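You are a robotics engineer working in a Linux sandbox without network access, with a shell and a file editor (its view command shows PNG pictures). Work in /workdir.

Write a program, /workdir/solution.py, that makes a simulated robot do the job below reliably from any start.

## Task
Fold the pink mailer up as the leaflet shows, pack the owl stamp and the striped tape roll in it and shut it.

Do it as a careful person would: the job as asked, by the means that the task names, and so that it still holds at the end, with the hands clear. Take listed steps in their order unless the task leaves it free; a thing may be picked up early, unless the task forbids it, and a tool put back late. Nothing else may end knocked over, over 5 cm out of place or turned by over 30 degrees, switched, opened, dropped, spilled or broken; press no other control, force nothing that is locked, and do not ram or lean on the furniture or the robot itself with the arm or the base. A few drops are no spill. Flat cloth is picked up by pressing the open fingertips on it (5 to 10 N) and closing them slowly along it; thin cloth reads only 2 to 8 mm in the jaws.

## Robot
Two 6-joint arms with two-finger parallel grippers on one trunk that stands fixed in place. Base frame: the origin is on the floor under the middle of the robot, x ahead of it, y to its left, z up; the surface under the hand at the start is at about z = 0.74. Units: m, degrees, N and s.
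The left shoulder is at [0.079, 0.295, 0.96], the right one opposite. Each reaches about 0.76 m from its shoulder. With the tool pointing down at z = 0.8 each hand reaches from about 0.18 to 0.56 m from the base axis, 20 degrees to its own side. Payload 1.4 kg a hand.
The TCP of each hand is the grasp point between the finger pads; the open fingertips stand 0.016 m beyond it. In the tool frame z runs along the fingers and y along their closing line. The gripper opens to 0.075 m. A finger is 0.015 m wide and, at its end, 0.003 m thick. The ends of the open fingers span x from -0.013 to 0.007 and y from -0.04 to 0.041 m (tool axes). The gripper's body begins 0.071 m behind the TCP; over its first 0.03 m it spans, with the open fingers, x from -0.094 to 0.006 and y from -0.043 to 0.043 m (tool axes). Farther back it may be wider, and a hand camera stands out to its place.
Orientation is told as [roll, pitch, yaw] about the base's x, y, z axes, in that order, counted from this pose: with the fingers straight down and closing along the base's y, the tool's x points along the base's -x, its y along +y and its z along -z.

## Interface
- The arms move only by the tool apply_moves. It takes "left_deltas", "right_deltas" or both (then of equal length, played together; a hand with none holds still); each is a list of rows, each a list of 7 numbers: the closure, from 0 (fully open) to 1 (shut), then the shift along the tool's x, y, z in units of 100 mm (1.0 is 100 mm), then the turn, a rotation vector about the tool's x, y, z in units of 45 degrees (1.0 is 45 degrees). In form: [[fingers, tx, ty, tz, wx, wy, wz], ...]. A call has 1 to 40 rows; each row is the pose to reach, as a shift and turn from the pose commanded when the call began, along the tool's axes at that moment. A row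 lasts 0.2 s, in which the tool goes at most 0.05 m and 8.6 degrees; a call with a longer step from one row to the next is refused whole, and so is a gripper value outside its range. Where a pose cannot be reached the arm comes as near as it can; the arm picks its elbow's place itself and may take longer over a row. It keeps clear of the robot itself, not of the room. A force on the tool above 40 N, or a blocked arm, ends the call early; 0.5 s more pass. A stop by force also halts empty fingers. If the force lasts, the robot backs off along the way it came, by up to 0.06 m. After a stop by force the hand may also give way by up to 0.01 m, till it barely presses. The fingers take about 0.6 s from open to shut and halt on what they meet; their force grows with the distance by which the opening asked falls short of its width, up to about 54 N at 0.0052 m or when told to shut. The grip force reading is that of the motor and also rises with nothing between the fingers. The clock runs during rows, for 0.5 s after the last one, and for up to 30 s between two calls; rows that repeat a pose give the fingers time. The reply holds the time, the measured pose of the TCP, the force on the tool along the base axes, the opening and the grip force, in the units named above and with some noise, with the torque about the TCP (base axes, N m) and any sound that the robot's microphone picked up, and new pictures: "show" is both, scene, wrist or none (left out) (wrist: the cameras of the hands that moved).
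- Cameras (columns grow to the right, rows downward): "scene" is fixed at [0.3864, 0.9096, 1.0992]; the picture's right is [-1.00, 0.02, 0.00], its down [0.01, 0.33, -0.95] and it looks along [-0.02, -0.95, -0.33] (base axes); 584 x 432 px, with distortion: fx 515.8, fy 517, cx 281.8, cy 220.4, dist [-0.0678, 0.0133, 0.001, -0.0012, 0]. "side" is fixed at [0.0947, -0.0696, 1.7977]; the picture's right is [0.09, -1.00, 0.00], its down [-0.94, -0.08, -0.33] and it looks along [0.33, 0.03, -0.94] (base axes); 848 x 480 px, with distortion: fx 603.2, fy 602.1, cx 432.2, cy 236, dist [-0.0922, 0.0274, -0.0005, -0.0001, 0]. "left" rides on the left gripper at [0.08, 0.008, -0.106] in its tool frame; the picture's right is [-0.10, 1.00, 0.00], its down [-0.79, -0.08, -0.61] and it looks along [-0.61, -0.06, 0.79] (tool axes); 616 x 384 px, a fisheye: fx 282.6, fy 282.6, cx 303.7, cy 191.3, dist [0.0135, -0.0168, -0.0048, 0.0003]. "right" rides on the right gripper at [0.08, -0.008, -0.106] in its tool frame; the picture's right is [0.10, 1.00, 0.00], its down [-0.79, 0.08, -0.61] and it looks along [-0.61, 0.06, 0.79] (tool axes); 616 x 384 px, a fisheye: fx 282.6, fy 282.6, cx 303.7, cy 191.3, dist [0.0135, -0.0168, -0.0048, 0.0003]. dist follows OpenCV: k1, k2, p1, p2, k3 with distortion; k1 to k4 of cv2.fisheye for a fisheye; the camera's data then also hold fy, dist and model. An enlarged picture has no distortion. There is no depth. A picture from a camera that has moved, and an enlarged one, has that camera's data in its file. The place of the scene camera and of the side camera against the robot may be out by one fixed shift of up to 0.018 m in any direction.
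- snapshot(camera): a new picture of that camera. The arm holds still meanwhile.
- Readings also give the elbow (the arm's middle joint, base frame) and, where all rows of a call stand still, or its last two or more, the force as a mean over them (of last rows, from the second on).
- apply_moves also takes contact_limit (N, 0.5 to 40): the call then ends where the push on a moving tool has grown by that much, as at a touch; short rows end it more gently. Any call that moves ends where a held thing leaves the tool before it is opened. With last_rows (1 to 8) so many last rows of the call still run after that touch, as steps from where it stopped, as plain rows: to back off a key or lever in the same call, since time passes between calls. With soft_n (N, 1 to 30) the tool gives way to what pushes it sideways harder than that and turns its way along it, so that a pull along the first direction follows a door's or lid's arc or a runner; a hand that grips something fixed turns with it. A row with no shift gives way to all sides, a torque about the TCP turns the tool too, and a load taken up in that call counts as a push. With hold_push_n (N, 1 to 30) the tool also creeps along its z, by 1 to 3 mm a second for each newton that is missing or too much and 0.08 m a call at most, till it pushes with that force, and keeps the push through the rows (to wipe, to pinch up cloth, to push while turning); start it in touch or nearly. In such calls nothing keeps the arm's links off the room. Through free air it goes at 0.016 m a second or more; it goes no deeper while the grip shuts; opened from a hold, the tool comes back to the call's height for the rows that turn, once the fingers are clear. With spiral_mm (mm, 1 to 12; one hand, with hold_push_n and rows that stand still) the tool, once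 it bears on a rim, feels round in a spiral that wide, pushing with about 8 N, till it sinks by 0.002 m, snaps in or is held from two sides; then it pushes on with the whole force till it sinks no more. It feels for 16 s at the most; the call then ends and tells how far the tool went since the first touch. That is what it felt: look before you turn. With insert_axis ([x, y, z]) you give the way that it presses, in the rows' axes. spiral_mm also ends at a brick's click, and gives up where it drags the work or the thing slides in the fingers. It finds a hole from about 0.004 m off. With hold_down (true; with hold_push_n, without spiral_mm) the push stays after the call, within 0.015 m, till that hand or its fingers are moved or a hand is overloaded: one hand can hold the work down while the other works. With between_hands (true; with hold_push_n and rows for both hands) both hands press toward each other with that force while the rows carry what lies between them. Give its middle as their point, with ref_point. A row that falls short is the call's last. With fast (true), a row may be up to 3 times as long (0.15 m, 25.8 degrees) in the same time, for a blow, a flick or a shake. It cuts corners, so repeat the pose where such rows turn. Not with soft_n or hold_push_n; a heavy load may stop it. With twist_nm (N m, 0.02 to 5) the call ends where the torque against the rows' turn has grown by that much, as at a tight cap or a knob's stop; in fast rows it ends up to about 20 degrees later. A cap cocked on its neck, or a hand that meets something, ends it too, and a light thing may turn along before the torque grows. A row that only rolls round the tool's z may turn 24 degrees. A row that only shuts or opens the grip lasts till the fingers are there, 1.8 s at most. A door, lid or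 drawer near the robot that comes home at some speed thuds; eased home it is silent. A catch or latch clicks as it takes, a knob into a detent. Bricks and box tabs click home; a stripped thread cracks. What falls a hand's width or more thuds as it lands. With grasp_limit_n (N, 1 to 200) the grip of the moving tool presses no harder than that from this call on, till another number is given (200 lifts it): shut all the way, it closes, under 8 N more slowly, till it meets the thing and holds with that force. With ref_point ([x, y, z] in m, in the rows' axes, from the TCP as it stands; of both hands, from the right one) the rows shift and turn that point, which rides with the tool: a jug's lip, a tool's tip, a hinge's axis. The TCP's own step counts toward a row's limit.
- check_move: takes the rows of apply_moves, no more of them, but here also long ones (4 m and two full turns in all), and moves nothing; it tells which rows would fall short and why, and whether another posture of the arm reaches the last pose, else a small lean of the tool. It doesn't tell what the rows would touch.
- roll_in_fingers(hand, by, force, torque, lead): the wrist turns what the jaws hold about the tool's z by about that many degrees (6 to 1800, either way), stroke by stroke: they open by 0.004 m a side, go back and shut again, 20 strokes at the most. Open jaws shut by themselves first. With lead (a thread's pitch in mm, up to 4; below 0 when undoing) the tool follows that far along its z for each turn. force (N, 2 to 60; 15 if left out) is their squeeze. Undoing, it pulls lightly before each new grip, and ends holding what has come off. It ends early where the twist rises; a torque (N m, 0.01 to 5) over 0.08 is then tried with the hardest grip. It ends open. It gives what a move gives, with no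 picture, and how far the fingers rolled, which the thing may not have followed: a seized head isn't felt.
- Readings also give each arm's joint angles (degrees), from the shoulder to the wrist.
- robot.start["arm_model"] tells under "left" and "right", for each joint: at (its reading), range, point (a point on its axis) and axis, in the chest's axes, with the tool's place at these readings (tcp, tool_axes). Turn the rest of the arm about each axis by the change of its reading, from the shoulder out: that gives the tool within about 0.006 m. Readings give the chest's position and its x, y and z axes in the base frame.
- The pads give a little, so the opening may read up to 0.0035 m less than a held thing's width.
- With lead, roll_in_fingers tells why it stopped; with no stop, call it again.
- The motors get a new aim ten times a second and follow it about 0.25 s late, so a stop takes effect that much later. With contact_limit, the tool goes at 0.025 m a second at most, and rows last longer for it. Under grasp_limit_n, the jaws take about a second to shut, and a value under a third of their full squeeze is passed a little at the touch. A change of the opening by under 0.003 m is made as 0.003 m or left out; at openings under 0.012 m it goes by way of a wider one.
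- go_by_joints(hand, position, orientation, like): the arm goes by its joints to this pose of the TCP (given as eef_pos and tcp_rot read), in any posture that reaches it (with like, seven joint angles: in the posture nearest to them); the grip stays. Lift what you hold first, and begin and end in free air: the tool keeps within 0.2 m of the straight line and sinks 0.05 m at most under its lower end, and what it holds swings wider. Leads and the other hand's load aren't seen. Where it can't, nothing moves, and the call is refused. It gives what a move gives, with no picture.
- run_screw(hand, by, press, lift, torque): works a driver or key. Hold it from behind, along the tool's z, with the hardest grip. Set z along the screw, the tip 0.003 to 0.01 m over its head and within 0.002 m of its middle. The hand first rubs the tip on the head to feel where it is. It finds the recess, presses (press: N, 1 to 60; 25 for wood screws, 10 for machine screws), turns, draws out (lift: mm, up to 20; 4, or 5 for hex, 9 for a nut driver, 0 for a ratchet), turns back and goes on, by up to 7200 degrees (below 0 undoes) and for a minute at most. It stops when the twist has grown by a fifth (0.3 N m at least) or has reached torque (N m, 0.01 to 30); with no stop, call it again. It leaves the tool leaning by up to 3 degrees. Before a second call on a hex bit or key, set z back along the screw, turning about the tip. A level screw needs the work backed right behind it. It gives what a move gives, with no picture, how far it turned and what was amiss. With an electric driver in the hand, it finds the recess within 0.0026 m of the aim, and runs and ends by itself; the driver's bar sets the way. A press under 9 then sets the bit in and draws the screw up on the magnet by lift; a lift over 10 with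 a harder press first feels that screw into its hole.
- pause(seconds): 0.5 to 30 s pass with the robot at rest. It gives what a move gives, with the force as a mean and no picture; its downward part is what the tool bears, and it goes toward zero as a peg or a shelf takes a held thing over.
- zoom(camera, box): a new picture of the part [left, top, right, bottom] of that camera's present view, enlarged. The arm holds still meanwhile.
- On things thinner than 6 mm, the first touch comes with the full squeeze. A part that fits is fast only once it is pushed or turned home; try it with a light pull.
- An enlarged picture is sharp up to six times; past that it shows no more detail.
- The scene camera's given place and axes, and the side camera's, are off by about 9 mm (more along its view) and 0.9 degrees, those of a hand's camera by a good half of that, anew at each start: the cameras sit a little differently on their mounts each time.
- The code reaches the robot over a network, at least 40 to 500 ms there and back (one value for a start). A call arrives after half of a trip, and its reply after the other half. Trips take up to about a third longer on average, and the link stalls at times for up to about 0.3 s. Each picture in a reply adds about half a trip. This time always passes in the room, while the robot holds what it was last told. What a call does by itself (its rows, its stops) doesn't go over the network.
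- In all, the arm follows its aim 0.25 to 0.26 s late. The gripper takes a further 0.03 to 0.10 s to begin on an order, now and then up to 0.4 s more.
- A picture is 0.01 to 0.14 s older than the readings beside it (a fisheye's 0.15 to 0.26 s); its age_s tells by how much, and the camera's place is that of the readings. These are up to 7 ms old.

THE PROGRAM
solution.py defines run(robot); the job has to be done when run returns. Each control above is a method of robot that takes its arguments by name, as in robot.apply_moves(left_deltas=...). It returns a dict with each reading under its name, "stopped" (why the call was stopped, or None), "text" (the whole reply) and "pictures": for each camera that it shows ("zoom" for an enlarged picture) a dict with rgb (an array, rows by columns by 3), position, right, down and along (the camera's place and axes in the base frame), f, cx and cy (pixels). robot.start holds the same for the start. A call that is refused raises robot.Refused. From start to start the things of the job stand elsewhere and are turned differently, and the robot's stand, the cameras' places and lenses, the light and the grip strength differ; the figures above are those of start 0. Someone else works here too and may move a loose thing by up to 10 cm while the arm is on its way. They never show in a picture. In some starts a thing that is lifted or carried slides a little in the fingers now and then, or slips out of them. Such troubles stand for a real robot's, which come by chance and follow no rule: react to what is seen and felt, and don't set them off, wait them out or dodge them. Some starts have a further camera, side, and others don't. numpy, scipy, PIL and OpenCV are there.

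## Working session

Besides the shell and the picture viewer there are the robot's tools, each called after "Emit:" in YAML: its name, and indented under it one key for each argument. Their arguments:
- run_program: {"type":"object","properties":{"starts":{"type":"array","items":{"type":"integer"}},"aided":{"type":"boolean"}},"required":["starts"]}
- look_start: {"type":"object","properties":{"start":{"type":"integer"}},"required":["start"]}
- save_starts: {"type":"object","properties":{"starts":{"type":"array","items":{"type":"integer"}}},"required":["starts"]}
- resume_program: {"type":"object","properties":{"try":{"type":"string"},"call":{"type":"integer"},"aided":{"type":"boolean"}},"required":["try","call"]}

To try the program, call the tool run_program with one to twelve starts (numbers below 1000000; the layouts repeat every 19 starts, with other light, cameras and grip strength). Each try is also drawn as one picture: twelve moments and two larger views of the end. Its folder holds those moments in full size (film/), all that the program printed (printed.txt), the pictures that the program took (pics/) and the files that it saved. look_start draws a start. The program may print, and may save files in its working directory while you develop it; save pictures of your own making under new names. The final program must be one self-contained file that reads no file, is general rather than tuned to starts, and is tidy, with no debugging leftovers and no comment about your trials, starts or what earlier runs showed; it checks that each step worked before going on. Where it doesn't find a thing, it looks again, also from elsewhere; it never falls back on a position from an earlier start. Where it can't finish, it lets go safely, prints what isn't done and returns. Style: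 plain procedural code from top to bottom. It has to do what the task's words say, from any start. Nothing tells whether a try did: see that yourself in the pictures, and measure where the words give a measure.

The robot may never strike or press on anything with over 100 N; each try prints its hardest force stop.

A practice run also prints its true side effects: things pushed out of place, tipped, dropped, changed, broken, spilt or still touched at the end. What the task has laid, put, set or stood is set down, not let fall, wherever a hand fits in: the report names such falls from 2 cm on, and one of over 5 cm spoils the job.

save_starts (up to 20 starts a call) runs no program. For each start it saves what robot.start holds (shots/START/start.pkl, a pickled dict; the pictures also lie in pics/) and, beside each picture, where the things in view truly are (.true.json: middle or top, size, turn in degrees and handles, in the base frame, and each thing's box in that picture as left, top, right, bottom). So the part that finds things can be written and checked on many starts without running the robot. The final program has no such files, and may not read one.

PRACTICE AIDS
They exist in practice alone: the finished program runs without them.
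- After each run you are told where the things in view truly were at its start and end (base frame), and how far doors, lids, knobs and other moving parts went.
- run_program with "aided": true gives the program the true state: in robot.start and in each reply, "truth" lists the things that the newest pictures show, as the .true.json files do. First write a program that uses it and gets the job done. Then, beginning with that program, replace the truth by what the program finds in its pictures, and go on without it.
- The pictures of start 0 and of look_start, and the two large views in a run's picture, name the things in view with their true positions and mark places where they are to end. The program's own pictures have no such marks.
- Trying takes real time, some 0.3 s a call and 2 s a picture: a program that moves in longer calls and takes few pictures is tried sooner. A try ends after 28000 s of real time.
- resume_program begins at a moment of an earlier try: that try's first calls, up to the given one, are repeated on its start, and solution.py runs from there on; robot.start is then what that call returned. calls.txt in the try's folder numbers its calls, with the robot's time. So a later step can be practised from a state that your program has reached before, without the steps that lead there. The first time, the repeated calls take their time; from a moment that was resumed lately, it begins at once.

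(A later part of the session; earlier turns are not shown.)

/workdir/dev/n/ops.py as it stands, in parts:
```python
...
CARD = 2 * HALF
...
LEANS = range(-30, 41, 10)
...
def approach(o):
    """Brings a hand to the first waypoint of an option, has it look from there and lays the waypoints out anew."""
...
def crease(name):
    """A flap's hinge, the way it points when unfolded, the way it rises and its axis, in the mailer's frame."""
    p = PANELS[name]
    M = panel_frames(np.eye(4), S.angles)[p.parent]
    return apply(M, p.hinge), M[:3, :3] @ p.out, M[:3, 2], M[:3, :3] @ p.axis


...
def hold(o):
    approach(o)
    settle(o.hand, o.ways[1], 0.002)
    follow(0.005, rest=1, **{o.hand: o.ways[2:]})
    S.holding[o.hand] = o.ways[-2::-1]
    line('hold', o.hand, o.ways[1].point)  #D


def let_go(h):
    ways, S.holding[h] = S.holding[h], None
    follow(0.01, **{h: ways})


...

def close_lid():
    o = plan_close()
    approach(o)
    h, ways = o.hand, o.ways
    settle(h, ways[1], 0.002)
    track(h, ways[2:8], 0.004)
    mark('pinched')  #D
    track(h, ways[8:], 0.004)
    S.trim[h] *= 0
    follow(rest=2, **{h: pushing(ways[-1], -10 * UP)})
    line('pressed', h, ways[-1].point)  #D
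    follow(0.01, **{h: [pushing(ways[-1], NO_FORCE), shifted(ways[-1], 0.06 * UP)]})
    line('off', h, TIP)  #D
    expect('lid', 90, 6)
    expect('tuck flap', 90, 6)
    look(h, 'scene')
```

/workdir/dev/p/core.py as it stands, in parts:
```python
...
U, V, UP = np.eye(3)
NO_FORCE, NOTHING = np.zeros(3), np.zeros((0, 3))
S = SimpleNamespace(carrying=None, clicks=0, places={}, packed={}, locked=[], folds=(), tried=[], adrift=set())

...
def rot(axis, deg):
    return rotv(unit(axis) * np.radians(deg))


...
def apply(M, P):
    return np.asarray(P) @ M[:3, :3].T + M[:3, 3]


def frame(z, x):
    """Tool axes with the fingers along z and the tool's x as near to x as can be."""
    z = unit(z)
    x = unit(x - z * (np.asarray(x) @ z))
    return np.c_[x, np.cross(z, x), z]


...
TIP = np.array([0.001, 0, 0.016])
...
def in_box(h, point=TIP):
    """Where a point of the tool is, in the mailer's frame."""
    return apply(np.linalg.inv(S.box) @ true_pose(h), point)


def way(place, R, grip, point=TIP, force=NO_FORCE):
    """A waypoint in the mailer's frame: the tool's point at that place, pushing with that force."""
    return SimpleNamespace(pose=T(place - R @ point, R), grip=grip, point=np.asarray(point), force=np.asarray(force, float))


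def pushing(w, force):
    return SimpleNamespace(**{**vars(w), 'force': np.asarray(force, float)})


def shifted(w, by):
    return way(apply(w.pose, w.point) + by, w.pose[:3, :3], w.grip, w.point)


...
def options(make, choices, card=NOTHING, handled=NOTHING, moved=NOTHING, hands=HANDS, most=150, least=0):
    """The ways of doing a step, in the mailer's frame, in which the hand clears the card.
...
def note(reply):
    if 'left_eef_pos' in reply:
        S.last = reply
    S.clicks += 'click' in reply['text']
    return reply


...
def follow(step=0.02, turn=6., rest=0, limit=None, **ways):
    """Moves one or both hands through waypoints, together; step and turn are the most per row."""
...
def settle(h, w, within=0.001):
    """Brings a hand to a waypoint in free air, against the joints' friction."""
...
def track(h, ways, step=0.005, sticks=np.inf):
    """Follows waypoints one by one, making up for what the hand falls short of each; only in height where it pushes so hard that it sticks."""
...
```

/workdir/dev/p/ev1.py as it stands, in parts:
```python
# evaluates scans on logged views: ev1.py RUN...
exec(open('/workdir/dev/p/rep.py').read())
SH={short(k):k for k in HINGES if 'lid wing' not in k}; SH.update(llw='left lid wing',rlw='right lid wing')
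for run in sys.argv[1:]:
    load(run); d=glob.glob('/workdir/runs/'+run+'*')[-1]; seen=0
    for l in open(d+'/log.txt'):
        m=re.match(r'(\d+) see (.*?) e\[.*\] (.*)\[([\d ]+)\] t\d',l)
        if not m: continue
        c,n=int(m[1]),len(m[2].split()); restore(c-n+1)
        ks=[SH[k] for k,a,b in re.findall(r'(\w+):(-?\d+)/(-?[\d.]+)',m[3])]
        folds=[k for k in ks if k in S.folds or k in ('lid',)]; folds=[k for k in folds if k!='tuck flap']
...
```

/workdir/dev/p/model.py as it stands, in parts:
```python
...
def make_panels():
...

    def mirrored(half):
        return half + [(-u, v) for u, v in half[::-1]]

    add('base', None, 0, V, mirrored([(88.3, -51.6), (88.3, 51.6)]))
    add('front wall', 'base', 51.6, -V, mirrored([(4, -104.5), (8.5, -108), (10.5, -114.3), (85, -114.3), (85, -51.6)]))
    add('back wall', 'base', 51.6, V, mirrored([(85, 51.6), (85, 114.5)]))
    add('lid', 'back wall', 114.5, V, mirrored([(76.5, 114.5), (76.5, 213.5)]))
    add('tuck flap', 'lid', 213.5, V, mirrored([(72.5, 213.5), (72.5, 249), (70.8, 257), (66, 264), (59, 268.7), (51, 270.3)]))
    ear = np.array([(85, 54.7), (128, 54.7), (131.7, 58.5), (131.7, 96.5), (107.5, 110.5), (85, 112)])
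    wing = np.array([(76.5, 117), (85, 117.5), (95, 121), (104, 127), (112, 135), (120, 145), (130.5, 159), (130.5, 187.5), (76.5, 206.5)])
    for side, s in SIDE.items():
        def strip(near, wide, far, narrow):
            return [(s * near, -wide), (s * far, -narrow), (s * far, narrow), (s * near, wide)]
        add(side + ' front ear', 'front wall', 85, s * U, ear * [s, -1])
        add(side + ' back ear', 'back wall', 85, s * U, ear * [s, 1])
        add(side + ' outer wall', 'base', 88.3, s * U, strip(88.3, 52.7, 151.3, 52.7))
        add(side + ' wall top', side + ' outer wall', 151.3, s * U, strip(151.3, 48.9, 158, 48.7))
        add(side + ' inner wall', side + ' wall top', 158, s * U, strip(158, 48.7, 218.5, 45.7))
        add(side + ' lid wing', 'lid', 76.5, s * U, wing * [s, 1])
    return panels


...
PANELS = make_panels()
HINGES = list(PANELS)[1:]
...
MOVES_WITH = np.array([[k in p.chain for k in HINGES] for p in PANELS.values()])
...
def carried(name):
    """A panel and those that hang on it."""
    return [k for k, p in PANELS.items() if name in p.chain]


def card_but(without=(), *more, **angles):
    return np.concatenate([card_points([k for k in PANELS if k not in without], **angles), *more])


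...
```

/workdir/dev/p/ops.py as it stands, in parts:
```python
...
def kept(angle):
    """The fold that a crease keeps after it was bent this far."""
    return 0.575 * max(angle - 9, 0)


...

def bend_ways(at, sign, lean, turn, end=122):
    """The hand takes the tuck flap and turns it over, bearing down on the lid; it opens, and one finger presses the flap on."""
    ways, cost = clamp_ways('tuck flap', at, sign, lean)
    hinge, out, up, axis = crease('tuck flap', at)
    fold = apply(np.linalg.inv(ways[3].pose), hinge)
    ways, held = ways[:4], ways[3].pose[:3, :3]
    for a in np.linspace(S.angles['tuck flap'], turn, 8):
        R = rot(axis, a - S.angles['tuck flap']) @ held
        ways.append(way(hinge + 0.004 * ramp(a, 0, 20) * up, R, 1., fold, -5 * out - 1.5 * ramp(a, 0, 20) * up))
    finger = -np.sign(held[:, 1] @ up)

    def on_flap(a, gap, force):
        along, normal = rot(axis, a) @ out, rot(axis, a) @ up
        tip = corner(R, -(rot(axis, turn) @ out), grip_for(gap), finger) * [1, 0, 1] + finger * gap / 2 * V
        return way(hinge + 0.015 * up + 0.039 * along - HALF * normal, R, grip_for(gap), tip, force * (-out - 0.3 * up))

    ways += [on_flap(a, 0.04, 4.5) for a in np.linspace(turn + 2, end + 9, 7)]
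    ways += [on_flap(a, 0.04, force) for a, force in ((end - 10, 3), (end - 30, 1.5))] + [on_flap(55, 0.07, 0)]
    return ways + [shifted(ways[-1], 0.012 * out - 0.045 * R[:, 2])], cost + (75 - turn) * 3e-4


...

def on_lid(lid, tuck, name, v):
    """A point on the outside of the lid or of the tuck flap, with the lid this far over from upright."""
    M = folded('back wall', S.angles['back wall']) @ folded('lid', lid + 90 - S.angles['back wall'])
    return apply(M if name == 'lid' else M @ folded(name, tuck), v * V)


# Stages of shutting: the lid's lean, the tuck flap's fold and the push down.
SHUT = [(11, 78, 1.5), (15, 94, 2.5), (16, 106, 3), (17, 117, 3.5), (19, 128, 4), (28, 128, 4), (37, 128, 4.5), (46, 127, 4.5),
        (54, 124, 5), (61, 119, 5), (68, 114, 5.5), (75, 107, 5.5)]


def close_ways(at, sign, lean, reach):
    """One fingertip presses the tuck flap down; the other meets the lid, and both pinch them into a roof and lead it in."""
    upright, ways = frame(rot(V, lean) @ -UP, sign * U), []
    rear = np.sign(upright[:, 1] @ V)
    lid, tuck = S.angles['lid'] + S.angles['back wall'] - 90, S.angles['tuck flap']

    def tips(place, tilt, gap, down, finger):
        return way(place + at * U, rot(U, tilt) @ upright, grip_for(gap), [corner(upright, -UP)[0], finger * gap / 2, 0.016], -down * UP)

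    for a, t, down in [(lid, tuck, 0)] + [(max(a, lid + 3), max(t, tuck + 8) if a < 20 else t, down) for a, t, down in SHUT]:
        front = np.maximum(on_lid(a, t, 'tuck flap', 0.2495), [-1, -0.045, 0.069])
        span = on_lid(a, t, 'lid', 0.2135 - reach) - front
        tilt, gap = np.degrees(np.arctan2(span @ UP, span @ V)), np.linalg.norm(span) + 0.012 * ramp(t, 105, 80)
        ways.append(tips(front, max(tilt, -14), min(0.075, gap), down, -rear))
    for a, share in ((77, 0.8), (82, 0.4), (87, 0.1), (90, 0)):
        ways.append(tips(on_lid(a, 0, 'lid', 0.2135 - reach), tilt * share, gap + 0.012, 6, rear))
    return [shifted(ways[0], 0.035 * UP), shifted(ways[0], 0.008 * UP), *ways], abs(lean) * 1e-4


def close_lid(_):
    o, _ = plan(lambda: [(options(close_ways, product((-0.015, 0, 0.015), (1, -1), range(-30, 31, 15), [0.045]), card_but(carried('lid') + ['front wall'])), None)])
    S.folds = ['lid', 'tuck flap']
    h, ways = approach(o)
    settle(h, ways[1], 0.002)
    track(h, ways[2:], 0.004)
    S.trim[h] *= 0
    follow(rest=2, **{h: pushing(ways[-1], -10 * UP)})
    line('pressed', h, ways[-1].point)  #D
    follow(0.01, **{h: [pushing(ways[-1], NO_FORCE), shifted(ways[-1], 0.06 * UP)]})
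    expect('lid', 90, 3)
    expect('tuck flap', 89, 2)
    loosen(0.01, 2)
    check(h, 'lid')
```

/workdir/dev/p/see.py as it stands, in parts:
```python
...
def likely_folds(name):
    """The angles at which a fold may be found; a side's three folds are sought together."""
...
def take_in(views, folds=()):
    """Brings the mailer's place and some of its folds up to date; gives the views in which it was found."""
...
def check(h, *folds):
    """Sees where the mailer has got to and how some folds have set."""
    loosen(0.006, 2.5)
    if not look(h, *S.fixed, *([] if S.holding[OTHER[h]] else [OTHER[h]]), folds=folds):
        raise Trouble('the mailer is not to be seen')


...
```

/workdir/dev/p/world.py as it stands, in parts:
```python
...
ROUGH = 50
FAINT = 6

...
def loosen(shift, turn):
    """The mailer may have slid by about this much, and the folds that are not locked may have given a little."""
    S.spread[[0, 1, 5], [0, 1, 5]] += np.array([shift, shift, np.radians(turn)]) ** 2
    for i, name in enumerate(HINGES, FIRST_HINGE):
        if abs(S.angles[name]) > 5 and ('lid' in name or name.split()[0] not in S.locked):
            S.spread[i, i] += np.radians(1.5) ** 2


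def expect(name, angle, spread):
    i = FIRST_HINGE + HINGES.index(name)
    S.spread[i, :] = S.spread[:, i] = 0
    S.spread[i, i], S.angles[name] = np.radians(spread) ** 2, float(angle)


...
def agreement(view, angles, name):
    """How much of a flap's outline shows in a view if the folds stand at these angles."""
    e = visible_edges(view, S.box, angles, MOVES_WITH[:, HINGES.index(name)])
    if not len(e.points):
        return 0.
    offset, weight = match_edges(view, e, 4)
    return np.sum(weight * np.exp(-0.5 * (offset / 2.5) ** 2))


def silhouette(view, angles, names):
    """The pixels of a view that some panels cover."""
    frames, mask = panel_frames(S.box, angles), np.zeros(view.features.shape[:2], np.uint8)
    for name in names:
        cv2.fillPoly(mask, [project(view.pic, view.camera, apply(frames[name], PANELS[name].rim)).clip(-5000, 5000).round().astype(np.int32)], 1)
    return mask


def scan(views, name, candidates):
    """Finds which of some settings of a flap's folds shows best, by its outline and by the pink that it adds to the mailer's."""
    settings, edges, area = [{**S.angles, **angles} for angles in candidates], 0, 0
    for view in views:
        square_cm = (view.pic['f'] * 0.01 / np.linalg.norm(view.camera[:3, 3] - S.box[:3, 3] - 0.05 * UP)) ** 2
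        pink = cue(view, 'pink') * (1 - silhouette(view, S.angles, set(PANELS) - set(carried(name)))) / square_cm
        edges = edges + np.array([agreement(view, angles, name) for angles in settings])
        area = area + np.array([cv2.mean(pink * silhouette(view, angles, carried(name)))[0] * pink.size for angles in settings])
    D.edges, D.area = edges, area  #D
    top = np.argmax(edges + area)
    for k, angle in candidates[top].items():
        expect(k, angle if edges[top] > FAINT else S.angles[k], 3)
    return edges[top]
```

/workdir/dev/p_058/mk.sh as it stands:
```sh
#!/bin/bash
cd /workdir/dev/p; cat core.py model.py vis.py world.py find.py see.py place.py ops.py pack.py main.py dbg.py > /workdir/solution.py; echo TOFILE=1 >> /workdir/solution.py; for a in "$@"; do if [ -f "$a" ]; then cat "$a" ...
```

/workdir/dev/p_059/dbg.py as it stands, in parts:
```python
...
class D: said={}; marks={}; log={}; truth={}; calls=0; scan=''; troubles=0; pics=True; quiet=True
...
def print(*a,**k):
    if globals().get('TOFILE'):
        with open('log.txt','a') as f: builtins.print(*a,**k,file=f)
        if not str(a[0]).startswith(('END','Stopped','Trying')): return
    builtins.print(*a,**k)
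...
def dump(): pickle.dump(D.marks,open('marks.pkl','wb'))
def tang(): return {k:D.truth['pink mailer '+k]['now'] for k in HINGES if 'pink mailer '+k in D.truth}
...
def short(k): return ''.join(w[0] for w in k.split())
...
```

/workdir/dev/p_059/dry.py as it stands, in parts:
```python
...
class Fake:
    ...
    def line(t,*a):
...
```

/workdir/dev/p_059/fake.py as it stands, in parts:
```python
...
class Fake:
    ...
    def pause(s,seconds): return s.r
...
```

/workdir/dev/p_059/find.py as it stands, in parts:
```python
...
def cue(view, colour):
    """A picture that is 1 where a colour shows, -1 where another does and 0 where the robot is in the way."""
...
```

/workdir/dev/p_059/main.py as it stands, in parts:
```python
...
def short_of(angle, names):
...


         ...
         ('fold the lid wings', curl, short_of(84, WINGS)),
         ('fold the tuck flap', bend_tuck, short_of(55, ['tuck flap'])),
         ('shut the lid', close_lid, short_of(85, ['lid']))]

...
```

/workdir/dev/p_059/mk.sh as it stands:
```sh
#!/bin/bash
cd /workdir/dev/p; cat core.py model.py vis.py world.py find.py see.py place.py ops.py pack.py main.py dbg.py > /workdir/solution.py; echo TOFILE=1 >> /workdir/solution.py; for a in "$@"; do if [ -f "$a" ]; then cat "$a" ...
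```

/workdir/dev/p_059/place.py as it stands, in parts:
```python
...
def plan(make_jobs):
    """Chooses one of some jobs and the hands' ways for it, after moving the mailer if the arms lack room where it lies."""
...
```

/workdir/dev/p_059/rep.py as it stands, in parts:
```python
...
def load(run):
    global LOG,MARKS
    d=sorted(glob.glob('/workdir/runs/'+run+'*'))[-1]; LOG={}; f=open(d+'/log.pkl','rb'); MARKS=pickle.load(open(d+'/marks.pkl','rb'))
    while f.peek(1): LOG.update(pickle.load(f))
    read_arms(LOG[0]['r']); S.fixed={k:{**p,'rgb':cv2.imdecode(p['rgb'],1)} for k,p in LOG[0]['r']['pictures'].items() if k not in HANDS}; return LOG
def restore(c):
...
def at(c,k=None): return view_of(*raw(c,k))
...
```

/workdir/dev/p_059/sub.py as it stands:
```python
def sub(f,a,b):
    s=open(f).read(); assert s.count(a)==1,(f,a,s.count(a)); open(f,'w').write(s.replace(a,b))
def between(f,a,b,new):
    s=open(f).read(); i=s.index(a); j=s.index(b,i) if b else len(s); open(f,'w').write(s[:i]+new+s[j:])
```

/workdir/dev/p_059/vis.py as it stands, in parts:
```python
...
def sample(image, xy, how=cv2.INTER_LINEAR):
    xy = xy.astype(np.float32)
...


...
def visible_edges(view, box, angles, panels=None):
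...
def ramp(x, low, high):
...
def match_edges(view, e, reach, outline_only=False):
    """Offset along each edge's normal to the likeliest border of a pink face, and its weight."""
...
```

View /workdir/m.png

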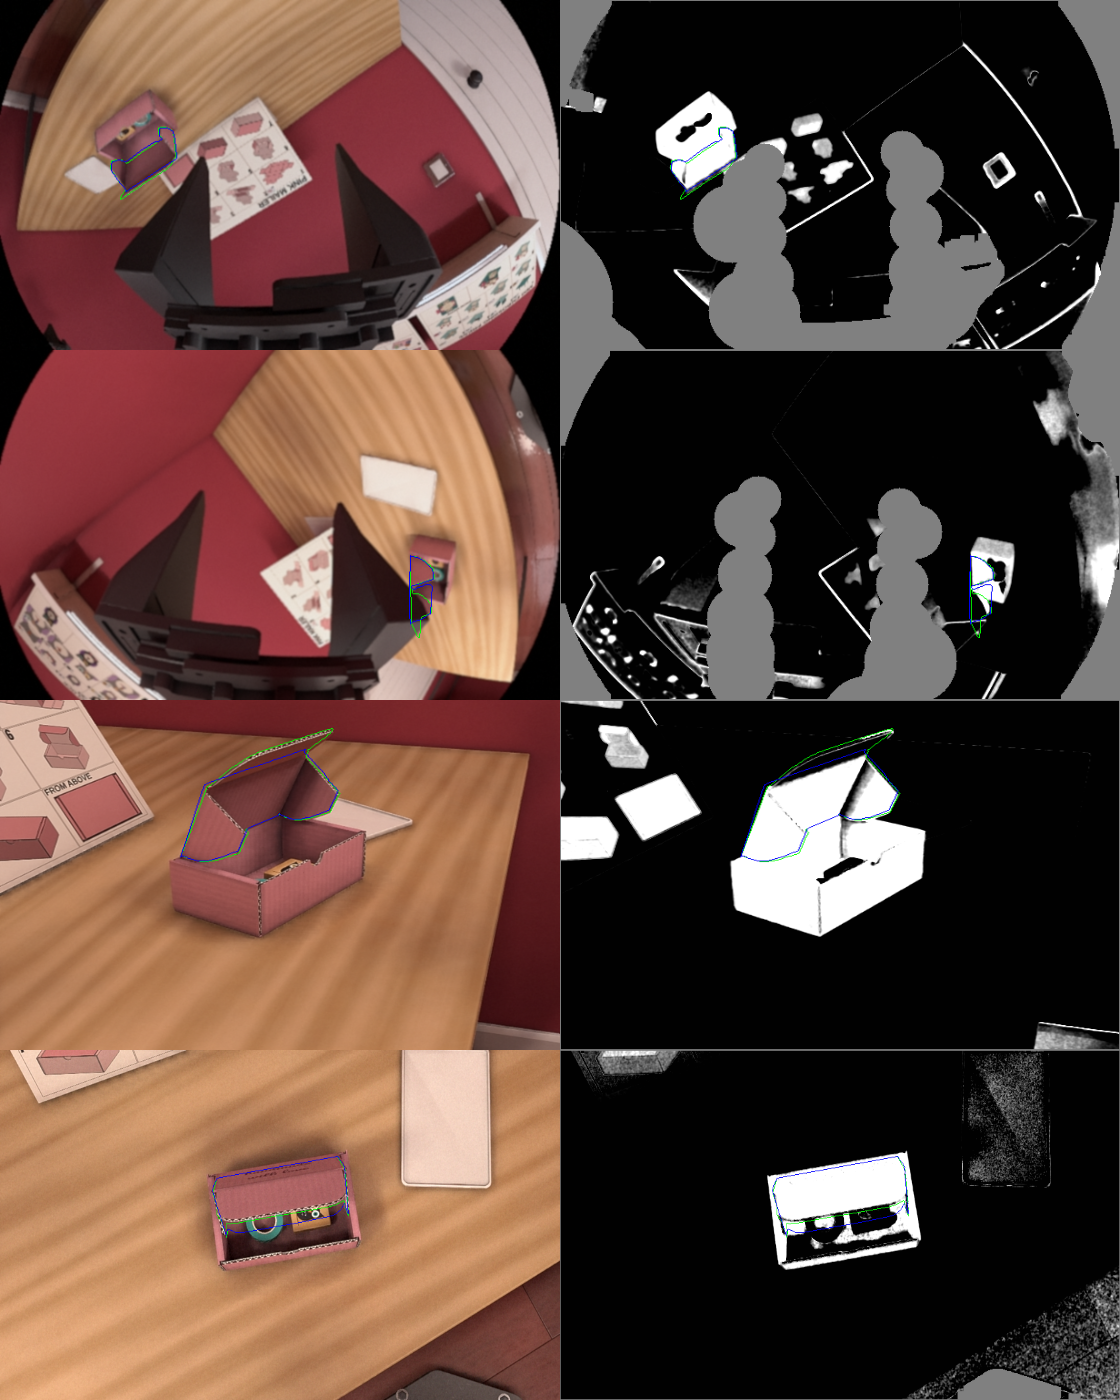

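```bash
cd /workdir/dev/p; export OMP_NUM_THREADS=1 OPENBLAS_NUM_THREADS=1; cat > ev2.py <<'EOF'
# collects scan terms on logged views
exec(open('/workdir/dev/p/rep.py').read())
SH={short(k):k for k in HINGES if 'lid wing' not in k}; SH.update(llw='left lid wing',rlw='right lid wing')
OUT=[]
for run in sys.argv[2:]:
    load(run); d=glob.glob('/workdir/runs/'+run+'*')[-1]; seen=0; sides=0
    for l in open(d+'/log.txt'):
        m=re.match(r'(\d+) see (.*?) e\[.*\] (.*)\[([\d ]+)\] t\d',l)
        if not m: continue
        c,n=int(m[1]),len(m[2].split()); restore(c-n+1)
        ks=[SH[k] for k,a,b in re.findall(r'(\w+):(-?\d+)/(-?[\d.]+)',m[3])]
        folds=[k for k in ks if k in S.folds or k in ('lid',)]; folds=[k for k in folds if k!='tuck flap']
        if any('outer' in k for k in folds):
            sides+=1
            if sides>3: continue
        elif 'lid' not in folds:
            seen+=1
            if seen%3: continue
        views=[at(i) for i in range(c-n+1,c+1)]; ta=tang()
        S.angles.update(ta)
        for k in folds:
            for j in carried(k): expect(j,ta.get(j,S.angles[j]),3)
        loosen(0.02,5); told=lambda *a:0
        found=take_in(views)
        for k in folds if found else []:
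            cand=likely_folds(k); terms=np.zeros((len(cand),7))
            for v in found:
                cm=(v.pic['f']*0.01/np.linalg.norm(v.camera[:3,3]-S.box[:3,3]-0.05*UP))**2
                cu=cue(v,'pink'); free=(1-silhouette(v,S.angles,set(PANELS)-set(carried(k))))/cm
                dark=v.pic['rgb'].max(2)<np.median(v.pic['rgb'].max(2)[cu>0.5])*0.55
                p1,p2=cu*free,np.where(dark&(cu<0),0,cu)*free
                for i,a in enumerate(cand):
                    A={**S.angles,**a}; e=visible_edges(v,S.box,A,MOVES_WITH[:,HINGES.index(k)]); s=silhouette(v,A,carried(k))>0
                    terms[i,5:]+=p1[s].sum(),p2[s].sum()
                    if len(e.points):
                        o,w=match_edges(v,e,4); g=w*np.exp(-0.5*(o/2.5)**2); vis=sample(v.features,e.at[None])[0,:,3]<0.3
                        terms[i,:5]+=g[e.crease].sum(),g[~e.crease&e.free].sum(),g[~e.crease&~e.free].sum(),(vis&~e.crease&e.free).sum(),(vis&~e.crease&~e.free).sum()
            OUT.append((run,c,k,cand,ta,terms)); pickle.dump(OUT,open(sys.argv[1],'wb'))
EOF
(timeout 570 python3 ev2.py /tmp/ev_a.pkl 059_start64 059_start68 059_start69 059_start58 059_start73 > /tmp/ev_a.txt 2>&1 &  timeout 570 python3 ev2.py /tmp/ev_b.pkl 059_start71 059_start60 059_start74 059_start63 > /tmp/ev_b.txt 2>&1; wait); cat /tmp/ev_a.txt /tmp/ev_b.txt
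cat > ev3.py <<'EOF'
import pickle,numpy as np,itertools
O=pickle.load(open('/tmp/ev_a.pkl','rb'))+pickle.load(open('/tmp/ev_b.pkl','rb'))
def errs(w):
    out=[]
    for run,c,k,cand,ta,t in O:
        E=np.array([np.abs(np.cumsum([a[j]-ta.get(j,0) for j in a]))[[0,-1]].max() for a in cand])
        out.append(E[np.argmax(t@w)]-E.min())
    return np.array(out)
R=[]
for cr,nf,pf,pn,a1,a2 in itertools.product((0,1),(0.5,1),(0,.2,.4),(0,.1,.2),(0,1),(0,.5,1,2)):
    if a1 and a2: continue
    w=np.array([cr,1,nf,-pf,-pn,a1,a2]); e=errs(w); R.append((np.minimum(e,30).mean(),(e>8).sum(),w))
R.sort(key=lambda r:r[0]); print(len(O))
for r in R[:8]: print(round(r[0],2),r[1],r[2])
e0=errs(np.array([1,1,1,0,0,0,0])); print('old',np.minimum(e0,30).mean(),(e0>8).sum())
e=errs(R[0][2]); print([(o[0][-2:],o[1],o[2],round(x)) for o,x in zip(O,e) if x>6])
EOF
python3 ev3.py
```

```text
101
0.88 1 [ 0.   1.   0.5  0.  -0.1  0.   1. ]
0.88 1 [ 0.   1.   0.5  0.  -0.1  1.   0. ]
1.02 2 [ 0.   1.   1.  -0.2 -0.2  0.   0.5]
1.02 2 [ 0.   1.   1.   0.  -0.2  1.   0. ]
1.04 2 [ 0.   1.   1.   0.  -0.2  0.   1. ]
1.08 2 [ 0.   1.   1.   0.  -0.2  0.   0.5]
1.08 2 [ 0.   1.   0.5  0.  -0.1  0.   0.5]
1.09 2 [ 0.   1.   1.  -0.2 -0.2  0.   0. ]
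old 4.426732673267327 15
[('64', 782, 'lid', 8), ('58', 522, 'right outer wall', 8), ('71', 775, 'lid', 6), ('60', 645, 'right outer wall', 9)]
```

```bash
cd /workdir/dev/p; export OMP_NUM_THREADS=1 OPENBLAS_NUM_THREADS=1; cat > /tmp/e5.py <<'EOF'
from sub import *
sub('world.py',"    return np.sum(weight * np.exp(-0.5 * (offset / 2.5) ** 2))\n","    fit = weight * np.exp(-0.5 * (offset / 2.5) ** 2)\n    return np.where(e.free, fit, 0.5 * fit - 0.1)[~e.crease].sum()\n")
sub('world.py',"FAINT = 6","FAINT = 4")
sub('world.py',"    D.edges, D.area = edges, area  #D\n","")
between('ops.py','def bend_ways','def on_lid','''def bend_ways(at, sign, lean, turn):
    """The hand takes the tuck flap and turns it over, bearing down on the lid and holding it back."""
    hinge, out, up, axis = crease('tuck flap', at)
    begin = S.angles['tuck flap']
    along, normal = rot(axis, begin) @ out, rot(axis, begin) @ up
    R = rot(normal, lean) @ frame(-along, sign * axis)
    ways = [way(hinge + 0.036 * along - z * R[:, 2], R, grip) for z, grip in ((0.055, 0.55), (0.038, 0.55), (0, 0.55), (0, 1.))]
    fold, rest = apply(np.linalg.inv(ways[3].pose), hinge), kept(turn) + 4
    for a, load in [(a, ramp(a, begin, begin + 20)) for a in np.linspace(begin, turn, 10)] + [(a, ramp(a, rest, turn)) for a in np.linspace(turn, rest, 5)[1:]]:
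        ways.append(way(hinge + 0.006 * load * up, rot(axis, a - begin) @ R, 1., fold, -(2 + 3 * load) * out - 1.2 * load * up))
    free = way(apply(ways[-1].pose, TIP), ways[-1].pose[:3, :3], 0.55)
    return ways + [free, free, shifted(free, -0.05 * free.pose[:3, 2])], (104 - turn) * 4e-4 + abs(lean) * 2e-5


def bend_tuck(_):
    choices = list(product((-0.05, -0.03, 0, 0.03, 0.05), (1, -1), range(-90, 91, 15), (104, 96, 88)))
    choices = [c for c in choices if abs(c[2]) < 70 or abs(c[0]) > 0.04]
    o, _ = plan(lambda: [(options(bend_ways, choices, card_but(['tuck flap']), most=300, least=0.006), None)])
    S.folds = ['lid']
    h, ways = approach(o)
    settle(h, ways[1], 0.002)
    follow(0.005, rest=1, **{h: ways[2:4]})
    line('clamped', h, TIP)  #D
    follow(0.004, 3, **{h: ways[4:14]})
    line('turned', h, ways[13].point)  #D
    note(S.robot.pause(seconds=30))
    line('waited', h, ways[13].point)  #D
    follow(0.006, 4, **{h: ways[14:]})
    expect('tuck flap', kept(o.choice[-1]), 6)
    expect('lid', S.angles['lid'] + 1, 3)
    loosen(0.01, 2)
    check(h, *S.folds)


''')
sub('ops.py',"SHUT = [(11, 78, 1.5),","SHUT = [(7, 62, 1), (11, 78, 1.5),")
between('ops.py','def close_lid',None,'''def close_lid():
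    o, _ = plan(lambda: [(options(close_ways, product((-0.015, 0, 0.015), (1, -1), range(-30, 31, 15), [0.045]), card_but(carried('lid') + ['front wall'])), None)])
    h, ways = approach(o)
    settle(h, ways[1], 0.002)
    track(h, ways[2:], 0.004)
    S.trim[h] *= 0
    follow(rest=2, **{h: pushing(ways[-1], -10 * UP)})
    line('pressed', h, ways[-1].point)  #D
    follow(0.01, **{h: [pushing(ways[-1], NO_FORCE), shifted(ways[-1], 0.06 * UP)]})
    return h, False


def press_lid():
    """Presses the lid near its tuck flap; tells with which hand, and whether it was felt to lie level with the walls."""
    spot = on_lid(S.angles['lid'] + S.angles['back wall'] - 90, 0, 'lid', 0.198) * [1, 1, 0] + (LID_TOP - CARD) * UP
    o, _ = plan(lambda: [(options(press_ways, product([spot], [U], [0.5], (1, -1), LEANS, [13]), card_but(carried('lid'))), None)])
    hold(o)
    level = in_box(o.hand, o.ways[1].point)[2] < LID_TOP + 0.001
    let_go(o.hand)
    return o.hand, level


def shut_lid(_):
    S.folds = ['lid']
    h, level = press_lid() if S.angles['lid'] > 70 else close_lid()
    expect('lid', 90, 3)
    expect('tuck flap', 89, 2)
    loosen(0.01, 2)
    check(h, 'lid')
    S.shut = level and S.angles['lid'] > 78
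''')
sub('ops.py',"def close_ways(","LID_TOP = 0.066\n\n\ndef close_ways(")
sub('ops.py',"(75, 107, 5.5)]\n\n\nLID_TOP","(75, 107, 5.5)]\nLID_TOP")
sub('core.py',"adrift=set())","adrift=set(), shut=False)")
sub('main.py',"short_of(55, ['tuck flap'])","short_of(40, ['tuck flap'])")
sub('main.py',"('shut the lid', close_lid, short_of(85, ['lid']))","('shut the lid', shut_lid, lambda: [] if S.shut else ['lid'])")
EOF
PYTHONPATH=. python3 /tmp/e5.py; cat dry.py; cat fake.py | head -40
```

```text
# dry run of the built solution.py on a perfect kinematic robot: checks planning only.  dry.py start...
import sys,pickle,json,glob,time,os
import numpy as np
from scipy.spatial.transform import Rotation as Rot
from types import SimpleNamespace
src=open('/workdir/solution.py').read(); rooms=pickle.load(open('/workdir/dev/p/rooms.pkl','rb')); os.chdir('/tmp')
class Refused(Exception): pass
class Fake:
    Refused=Refused
    def __init__(s,n):
        s.start=pickle.load(open('/workdir/shots/%d/start.pkl'%n,'rb'))
        s.r={k:v for k,v in s.start.items() if k not in('pictures','truth')}; s.r['text']=''; s.r['stopped']=None
    def apply_moves(s,**k):
        s.r=dict(s.r); n=0
        for h in G['HANDS']:
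            if h+'_deltas' in k:
                R=np.array(k[h+'_deltas']); n=len(R); assert n<=40 and R[:,0].min()>=0 and R[:,0].max()<=1,R[:,0]
                M=[np.eye(4)]+[G['T'](r[1:4]/10,G['rotv'](np.radians(r[4:]*45))) for r in R]
                for a,b in zip(M,M[1:]):
                    d=G['apart'](a,b); assert d[0]<=0.05 and d[1]<=8.6,d
                P=S.command[h]@M[-1]; q=G['ik'](h,P)[0]
                s.r[h+'_eef_pos']=P[:3,3]; s.r[h+'_tcp_rot']=Rot.from_matrix(P[:3,:3]*[-1,1,-1]).as_euler('xyz',degrees=True)
                s.r[h+'_joint angles']=np.insert(q,2,0); s.r[h+'_opening']=0.075*(1-R[-1,0])
        s.r['text']='click'; s.r['time_s']+=0.2*n+0.6; return s.r
    def pause(s,seconds): s.r['time_s']+=seconds; return s.r
for n in map(int,sys.argv[1:]):
    G={}; exec(src,G); G['TOFILE']=0; S=G['S']; D=G['D']; room=rooms[n]; t0=time.time(); print('=== start',n)
    def survey():
        S.box=G['flat_pose'](*room['box']); S.edge=pickle.load(open('/workdir/dev/p/edges.pkl','rb'))[n]; S.places.update({k:v for k,v in room.items() if k!='box'}); G['furnish']()
    def overview():
        for h in G['HANDS']: G['park'](h)
    def find_item(views,name,middle,span): S.places.setdefault(name,np.array(middle,float)); return True
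    def line(t,*a):
        if 'MARK' in t and os.environ.get('V'): print(t,'t%.0f'%S.last['time_s'])
    def note(r):
        S.last=r; S.clicks+=1; return r
    def go_line(o,old=G['go_line']):
        if os.environ.get('V'): old(o)
        elif o.make.__name__ not in('press_ways','clamp_ways'): print(' %s:%s%.0f/%.0f'%(o.make.__name__[:3],o.hand[0],min(o.room,getattr(S,'room',1))*1000,o.cost*1000),end='')
    G.update(survey=survey,overview=overview,find_tray=lambda v:None,find_item=find_item,look=lambda *a,**k:True,take_in=lambda *a,**k:True,picture=lambda *a,**k:None,dump=lambda:None,line=line,retrim=lambda *a:0.,holds=lambda *a:True,note=note,go_line=go_line)
    G['run'](Fake(n)); print('sim %.0f real %.0f'%(S.last['time_s'],time.time()-t0),flush=True)
# dry run of solution.py against a perfect kinematic robot: checks planning only
import sys,pickle,json,glob,time
import numpy as np
src=open('/workdir/solution.py').read(); G={}; exec(src,G); S=G['S']; D=G['D']
from scipy.spatial.transform import Rotation as Rot
class Refused(Exception): pass
class Fake:
    Refused=Refused
    def __init__(s,n):
        s.start=pickle.load(open('/workdir/shots/%d/start.pkl'%n,'rb')); tr={}
        for f in glob.glob('/workdir/shots/%d/pics/*.true.json'%n):
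            for t in json.load(open(f))['things']: tr[t['name']]=t
        s.start['truth']=list(tr.values()); s.r={k:v for k,v in s.start.items() if k not in('pictures','truth')}; s.r['text']=''; s.r['stopped']=None
        s.rows=0; s.calls=0
    def apply_moves(s,**k):
        s.r=dict(s.r); n=0
        for h in G['HANDS']:
            if h+'_deltas' in k:
                R=np.array(k[h+'_deltas']); n=len(R); assert n<=40 and R[:,0].min()>=0 and R[:,0].max()<=1,R[:,0]
                M=[np.eye(4)]+[G['T'](r[1:4]/10,G['rotv'](np.radians(r[4:]*45))) for r in R]
                for a,b in zip(M,M[1:]):
                    d=G['apart'](a,b); assert d[0]<=0.05 and d[1]<=8.6,d
                P=S.command[h]@M[-1]; q=G['ik'](h,P)[0]
                s.r[h+'_eef_pos']=P[:3,3]; s.r[h+'_tcp_rot']=Rot.from_matrix(P[:3,:3]*[-1,1,-1]).as_euler('xyz',degrees=True)
                s.r[h+'_joint angles']=np.insert(q,2,0); s.r[h+'_opening']=0.075*(1-R[-1,0])
        s.r['time_s']+=0.2*n+0.6; return s.r
    def pause(s,seconds): return s.r
def setup(n):
    r=Fake(n); D.truth={}; D.pics=False; G['observe']=lambda *a,**k:1.; G['picture']=lambda *a,**k:None; G['dump']=lambda:None
    G['line']=lambda *a:None; G['retrim']=lambda *a:0.; G['scan']=lambda *a:None
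    return r
```

```bash
cd /workdir/dev/p; export OMP_NUM_THREADS=1 OPENBLAS_NUM_THREADS=1; python3 - <<'EOF'
from sub import *
sub('ops.py',"S.angles['lid'] > 70 else","S.angles['lid'] > 78 else")
EOF
./mk.sh TROUBLES=4; (timeout 560 python3 dry.py 0 3 5 13 > /tmp/d1.txt 2>&1 & timeout 560 python3 dry.py 15 10 17 6 > /tmp/d2.txt 2>&1; wait); cat /tmp/d1.txt /tmp/d2.txt | grep -v "^  move" | sed -E 's/  move.*//' | tr '\n' ' ' | sed 's/=== /\n/g' | sed -E 's/ (car|dra|fli|swe|cur):[lr][0-9]+\/[0-9]+//g'
```

```text
start 0 cameras ['scene', 'side']     rai:l36/2   rai:r20/3 sid:l20/5    sid:r24/5   pic:r24/2 put:r24/2 pic:r15/3 put:r15/8   ben:r25/1  clo:r40/3END cpu133 ['shut the lid'] troubles 0 sim 1110 real 134 
start 3 cameras ['scene', 'side']   rai:l50/17 rai:l58/0    rai:r20/3 sid:l20/5  sid:r27/5   pic:r20/0 put:r20/0 pic:r24/2 put:r24/3  ben:r21/8  clo:l43/3END cpu299 ['shut the lid'] troubles 0 sim 1061 real 168 
start 5 cameras ['scene', 'side']     rai:l21/0   rai:r20/0 sid:l20/5  sid:r27/5   pic:r20/0 put:r20/0 pic:r24/2 put:r24/3  ben:r20/8  clo:l44/3END cpu396 ['shut the lid'] troubles 0 sim 1041 real 98 
start 13 cameras ['scene', 'side']    rai:r17/7  rai:l25/2 sid:r25/5 sid:l21/5  pic:r20/2 put:r20/2 pic:r16/3 put:r16/8  ben:r21/8  clo:l43/3END cpu436 ['shut the lid'] troubles 0 sim 973 real 40 
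start 15 cameras ['scene']      rai:r22/7   rai:r34/2 sid:l34/5 sid:r18/9  pic:r23/2 put:r23/2 pic:r15/3 put:r15/8  ben:r21/8  clo:l45/3END cpu67 ['shut the lid'] troubles 0 sim 1062 real 67 
start 10 cameras ['scene']       rai:l35/2    rai:r21/0 sid:l21/7  sid:r21/5   pic:r24/2 put:r24/2 pic:r15/3 put:r15/8   ben:r25/1  clo:r40/3END cpu211 ['shut the lid'] troubles 0 sim 1154 real 146 
start 17 cameras ['scene', 'side']    rai:l34/15 rai:l56/2    rai:l24/0 sid:r24/5  sid:l24/5   pic:l18/0 put:l18/0 pic:l19/2 put:l19/3   ben:r25/1  clo:r40/3END cpu305 ['shut the lid'] troubles 0 sim 1082 real 95 
start 6 cameras ['scene']     rai:l29/0   rai:r20/3 sid:l20/5  sid:r27/5   pic:r23/2 put:r23/2 pic:r22/2 put:r22/3  ben:r20/8  clo:l44/3END cpu395 ['shut the lid'] troubles 0 sim 1035 real 91 
```

Emit:
run_program:
  starts: [76,78,79,81,84,85,86,88,89,91,93,94]
  aided: true

```text
start 76: the program ran to its end; ended at 1558 s after 828 calls; force stops 0; side effects: mailer right inner is still touched; mailer left side is still touched; mailer left inner is still touched; mailer front is still touched; picture: runs/060_start76/film.png
truly, at the start (base frame, m): pink mailer middle [0.367, 0.229, 0.741], turned -63.0 degrees; owl stamp middle [0.421, -0.137, 0.753], turned -7.0 degrees; pink mailer inside top [0.37, 0.231, 0.743], turned -63.0 degrees; striped tape roll middle [0.438, -0.057, 0.753], turned 168.0 degrees; pink mailer left outer wall middle [0.313, 0.336, 0.741], turned to -0.0 degrees (shut 90.0, open 0.0); pink mailer left front ear middle [0.246, 0.289, 0.741], turned to -0.0 degrees (shut 90.0, open 0.0); pink mailer front wall middle [0.293, 0.192, 0.741], turned to 0.0 degrees (shut 90.0, open 0.0); pink mailer left wall top middle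 [0.297, 0.368, 0.741], turned to -0.0 degrees (shut 90.0, open 0.0); pink mailer left back ear middle [0.391, 0.362, 0.741], turned to 0.0 degrees (shut 90.0, open 0.0); pink mailer back wall middle [0.441, 0.267, 0.741], turned to -0.0 degrees (shut 90.0, open 0.0); pink mailer left inner wall middle [0.282, 0.398, 0.741], turned to -0.0 degrees (shut 90.0, open 0.0); pink mailer right front ear middle [0.343, 0.097, 0.741], turned to -0.0 degrees (shut 90.0, open 0.0); pink mailer right outer wall middle [0.421, 0.122, 0.741], turned to -0.0 degrees (shut 90.0, open 0.0); pink mailer left lid wing middle [0.468, 0.393, 0.741], turned to 0.0 degrees (shut 90.0, open 0.0); pink mailer lid middle [0.514, 0.304, 0.741], turned to -0.0 degrees (shut 90.0, open 0.0); pink mailer right back ear middle [0.488, 0.17, 0.741], turned to 0.0 degrees (shut 90.0, open 0.0)
truly, at the end (base frame, m): pink mailer middle [0.413, 0.15, 0.741], turned -106.0 degrees; owl stamp middle [0.421, -0.137, 0.753], turned -7.0 degrees; pink mailer inside top [0.417, 0.149, 0.743], turned -106.0 degrees; striped tape roll middle [0.438, -0.057, 0.753], turned 168.0 degrees; pink mailer left wall top middle [0.437, 0.231, 0.804], turned to 90.4 degrees (shut 90.0, open 0.0); pink mailer right inner wall middle [0.383, 0.05, 0.796], turned to 9.6 degrees (shut 90.0, open 0.0); pink mailer left inner wall middle [0.436, 0.228, 0.774], turned to 90.1 degrees (shut 90.0, open 0.0); pink mailer left outer wall middle [0.438, 0.235, 0.773], turned to 90.4 degrees (shut 90.0, open 0.0); pink mailer left front ear middle [0.41, 0.24, 0.771], turned to 89.9 degrees (shut 90.0, open 0.0); pink mailer right front ear middle [0.362, 0.078, 0.771], turned to 92.7 degrees (shut 90.0, open 0.0); pink mailer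 left back ear middle [0.465, 0.223, 0.772], turned to 90.0 degrees (shut 90.0, open 0.0); pink mailer right back ear middle [0.417, 0.058, 0.772], turned to 84.7 degrees (shut 90.0, open 0.0); pink mailer right wall top middle [0.375, 0.02, 0.782], turned to 109.1 degrees (shut 90.0, open 0.0); pink mailer right outer wall middle [0.381, 0.041, 0.761], turned to 37.5 degrees (shut 90.0, open 0.0); pink mailer right lid wing middle [0.437, 0.039, 0.854], turned to 0.1 degrees (shut 90.0, open 0.0); pink mailer left lid wing middle [0.494, 0.231, 0.854], turned to -1.0 degrees (shut 90.0, open 0.0)
truly, parts that move: pink mailer left outer wall turns from 90 (shut) to 0 (open) degrees: -0 at the start, -0.2 to 90.5 on the way, 90.4 at the end; pink mailer left front ear turns from 90 (shut) to 0 (open) degrees: -0 at the start, -56.9 to 172 on the way, 89.9 at the end; pink mailer front wall turns from 90 (shut) to 0 (open) degrees: 0 at the start, 0 to 154.5 on the way, 91.2 at the end; pink mailer left wall top turns from 90 (shut) to 0 (open) degrees: -0 at the start, -0.7 to 98.8 on the way, 90.4 at the end; pink mailer left back ear turns from 90 (shut) to 0 (open) degrees: 0 at the start, 0 to 163.5 on the way, 90 at the end; pink mailer back wall turns from 90 (shut) to 0 (open) degrees: -0 at the start, -0.1 to 90.1 on the way, 88.7 at the end; pink mailer left inner wall turns from 90 (shut) to 0 (open) degrees: -0 at the start, -0.1 to 110.6 on the way, 90.1 at the end; pink mailer right front ear turns from 90 (shut) to 0 (open) degrees: -0 at the start, -56.4 to 172 on the way, 92.7 at the end
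Trying again to lock the sides: the right hand is held up
Trying again to lock the sides: the right hand is held up
Trying again to lock the sides: the right hand is held up
Trying again to lock the sides: the right hand is held up
Trying again to lock the sides: the right hand is held up
END cpu187 ['lock the sides'] troubles 5

start 78: the program ran to its end; ended at 1729 s after 986 calls; force stops 0; side effects: none; picture: runs/060_start78/film.png
truly, at the start (base frame, m): pink mailer middle [0.302, 0.109, 0.741], turned -70.0 degrees; owl stamp middle [0.4, -0.236, 0.753], turned 85.0 degrees; pink mailer inside top [0.306, 0.111, 0.743], turned -70.0 degrees; striped tape roll middle [0.32, -0.222, 0.753], turned -100.0 degrees; pink mailer right outer wall middle [0.344, -0.003, 0.741], turned to -0.0 degrees (shut 90.0, open 0.0); pink mailer back wall middle [0.38, 0.138, 0.741], turned to -0.0 degrees (shut 90.0, open 0.0); pink mailer right back ear middle [0.416, 0.037, 0.741], turned to 0.0 degrees (shut 90.0, open 0.0); pink mailer front wall middle [0.225, 0.081, 0.741], turned to 0.0 degrees (shut 90.0, open 0.0); pink mailer right front ear middle [0.263, -0.02, 0.741], turned to -0.0 degrees (shut 90.0, open 0.0); pink mailer right wall top middle [0.356, -0.036, 0.741], turned to -0.0 degrees (shut 90.0, open 0.0); pink mailer right inner wall middle [0.368, -0.068, 0.741], turned to -0.0 degrees (shut 90.0, open 0.0); pink mailer lid middle [0.457, 0.166, 0.741], turned to -0.0 degrees (shut 90.0, open 0.0); pink mailer left outer wall middle [0.261, 0.222, 0.741], turned to -0.0 degrees (shut 90.0, open 0.0); pink mailer left back ear middle [0.342, 0.238, 0.741], turned to 0.0 degrees (shut 90.0, open 0.0); pink mailer right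 lid wing middle [0.491, 0.072, 0.741], turned to 0.0 degrees (shut 90.0, open 0.0); pink mailer left front ear middle [0.189, 0.182, 0.741], turned to -0.0 degrees (shut 90.0, open 0.0)
truly, at the end (base frame, m): pink mailer middle [0.375, 0.156, 0.741], turned -124.0 degrees; owl stamp middle [0.357, 0.13, 0.752], turned 144.0 degrees; striped tape roll middle [0.396, 0.179, 0.752], turned -77.0 degrees; pink mailer left wall top middle [0.423, 0.226, 0.805], turned to 89.8 degrees (shut 90.0, open 0.0); pink mailer left lid wing middle [0.419, 0.218, 0.779], turned to 92.5 degrees (shut 90.0, open 0.0); pink mailer left outer wall middle [0.425, 0.229, 0.773], turned to 89.6 degrees (shut 90.0, open 0.0); pink mailer left inner wall middle [0.421, 0.223, 0.774], turned to 89.6 degrees (shut 90.0, open 0.0); pink mailer lid middle [0.375, 0.156, 0.802], turned to 91.5 degrees (shut 90.0, open 0.0); order tray middle [0.361, -0.228, 0.744], turned 80.0 degrees; pink mailer front wall middle [0.332, 0.186, 0.773], turned to 89.2 degrees (shut 90.0, open 0.0); pink mailer tuck flap middle [0.335, 0.184, 0.772], turned to 88.1 degrees (shut 90.0, open 0.0)
truly, parts that move: pink mailer right outer wall turns from 90 (shut) to 0 (open) degrees: -0 at the start, -0.2 to 90.5 on the way, 89.6 at the end; pink mailer back wall turns from 90 (shut) to 0 (open) degrees: -0 at the start, -0.2 to 91.2 on the way, 91.2 at the end; pink mailer right back ear turns from 90 (shut) to 0 (open) degrees: 0 at the start, 0 to 172 on the way, 89.5 at the end; pink mailer front wall turns from 90 (shut) to 0 (open) degrees: 0 at the start, 0 to 158.3 on the way, 89.2 at the end; pink mailer right front ear turns from 90 (shut) to 0 (open) degrees: -0 at the start, -69 to 172 on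 the way, 89.5 at the end; pink mailer right wall top turns from 90 (shut) to 0 (open) degrees: -0 at the start, -1 to 98.9 on the way, 82.6 at the end; pink mailer right inner wall turns from 90 (shut) to 0 (open) degrees: -0 at the start, -0.5 to 110.3 on the way, 96.7 at the end; pink mailer lid turns from 90 (shut) to 0 (open) degrees: -0 at the start, -2.2 to 91.5 on the way, 91.5 at the end
END cpu200 ['shut the lid'] troubles 0

start 79: the program ran to its end; ended at 1695 s after 900 calls; force stops 0; side effects: mailer lid is still touched; mailer flap is still touched; picture: runs/060_start79/film.png
truly, at the start (base frame, m): pink mailer middle [0.279, 0.13, 0.741], turned -88.0 degrees; owl stamp middle [0.398, -0.224, 0.753], turned 142.0 degrees; pink mailer inside top [0.283, 0.13, 0.743], turned -88.0 degrees; striped tape roll middle [0.342, -0.283, 0.753], turned -43.0 degrees; order tray middle [0.37, -0.253, 0.744], turned 137.0 degrees; pink mailer back wall middle [0.362, 0.132, 0.741], turned to -0.0 degrees (shut 90.0, open 0.0); pink mailer right inner wall middle [0.285, -0.059, 0.741], turned to -0.0 degrees (shut 90.0, open 0.0); pink mailer right wall top middle [0.284, -0.025, 0.741], turned to -0.0 degrees (shut 90.0, open 0.0); pink mailer right back ear middle [0.364, 0.025, 0.741], turned to 0.0 degrees (shut 90.0, open 0.0); pink mailer right outer wall middle [0.283, 0.01, 0.741], turned to -0.0 degrees (shut 90.0, open 0.0); pink mailer front wall middle [0.196, 0.127, 0.741], turned to 0.0 degrees (shut 90.0, open 0.0); pink mailer left back ear middle [0.356, 0.24, 0.741], turned to 0.0 degrees (shut 90.0, open 0.0); pink mailer lid middle [0.443, 0.135, 0.741], turned to -0.0 degrees (shut 90.0, open 0.0);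 pink mailer left outer wall middle [0.274, 0.25, 0.741], turned to -0.0 degrees (shut 90.0, open 0.0); pink mailer right front ear middle [0.201, 0.019, 0.741], turned to -0.0 degrees (shut 90.0, open 0.0); pink mailer right lid wing middle [0.446, 0.035, 0.741], turned to 0.0 degrees (shut 90.0, open 0.0)
truly, at the end (base frame, m): pink mailer middle [0.296, 0.193, 0.742], turned -99.0 degrees; owl stamp middle [0.284, 0.158, 0.753], turned 170.0 degrees; pink mailer inside top [0.3, 0.192, 0.743], turned -99.0 degrees; striped tape roll middle [0.298, 0.221, 0.752], turned -3.0 degrees; pink mailer lid middle [0.328, 0.188, 0.851], turned to 20.9 degrees (shut 90.0, open 0.0); pink mailer tuck flap middle [0.297, 0.193, 0.872], turned to 130.6 degrees (shut 90.0, open 0.0); pink mailer right lid wing middle [0.295, 0.109, 0.842], turned to 74.6 degrees (shut 90.0, open 0.0); pink mailer right wall top middle [0.283, 0.109, 0.804], turned to 95.3 degrees (shut 90.0, open 0.0); pink mailer back wall middle [0.347, 0.185, 0.773], turned to 91.1 degrees (shut 90.0, open 0.0); pink mailer left lid wing middle [0.318, 0.266, 0.842], turned to 92.7 degrees (shut 90.0, open 0.0); pink mailer front wall middle [0.246, 0.201, 0.773], turned to 90.4 degrees (shut 90.0, open 0.0); pink mailer right inner wall middle [0.284, 0.112, 0.773], turned to 84.0 degrees (shut 90.0, open 0.0); pink mailer right outer wall middle [0.283, 0.105, 0.773], turned to 89.6 degrees (shut 90.0, open 0.0); pink mailer right back ear middle [0.311, 0.104, 0.771], turned to 89.5 degrees (shut 90.0, open 0.0); pink mailer right front ear middle [0.255, 0.113, 0.772], turned to 89.5 degrees (shut 90.0, open 0.0); pink mailer left wall top middle [0.31, 0.277, 0.805], turned to 83.4 degrees (shut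 90.0, open 0.0)
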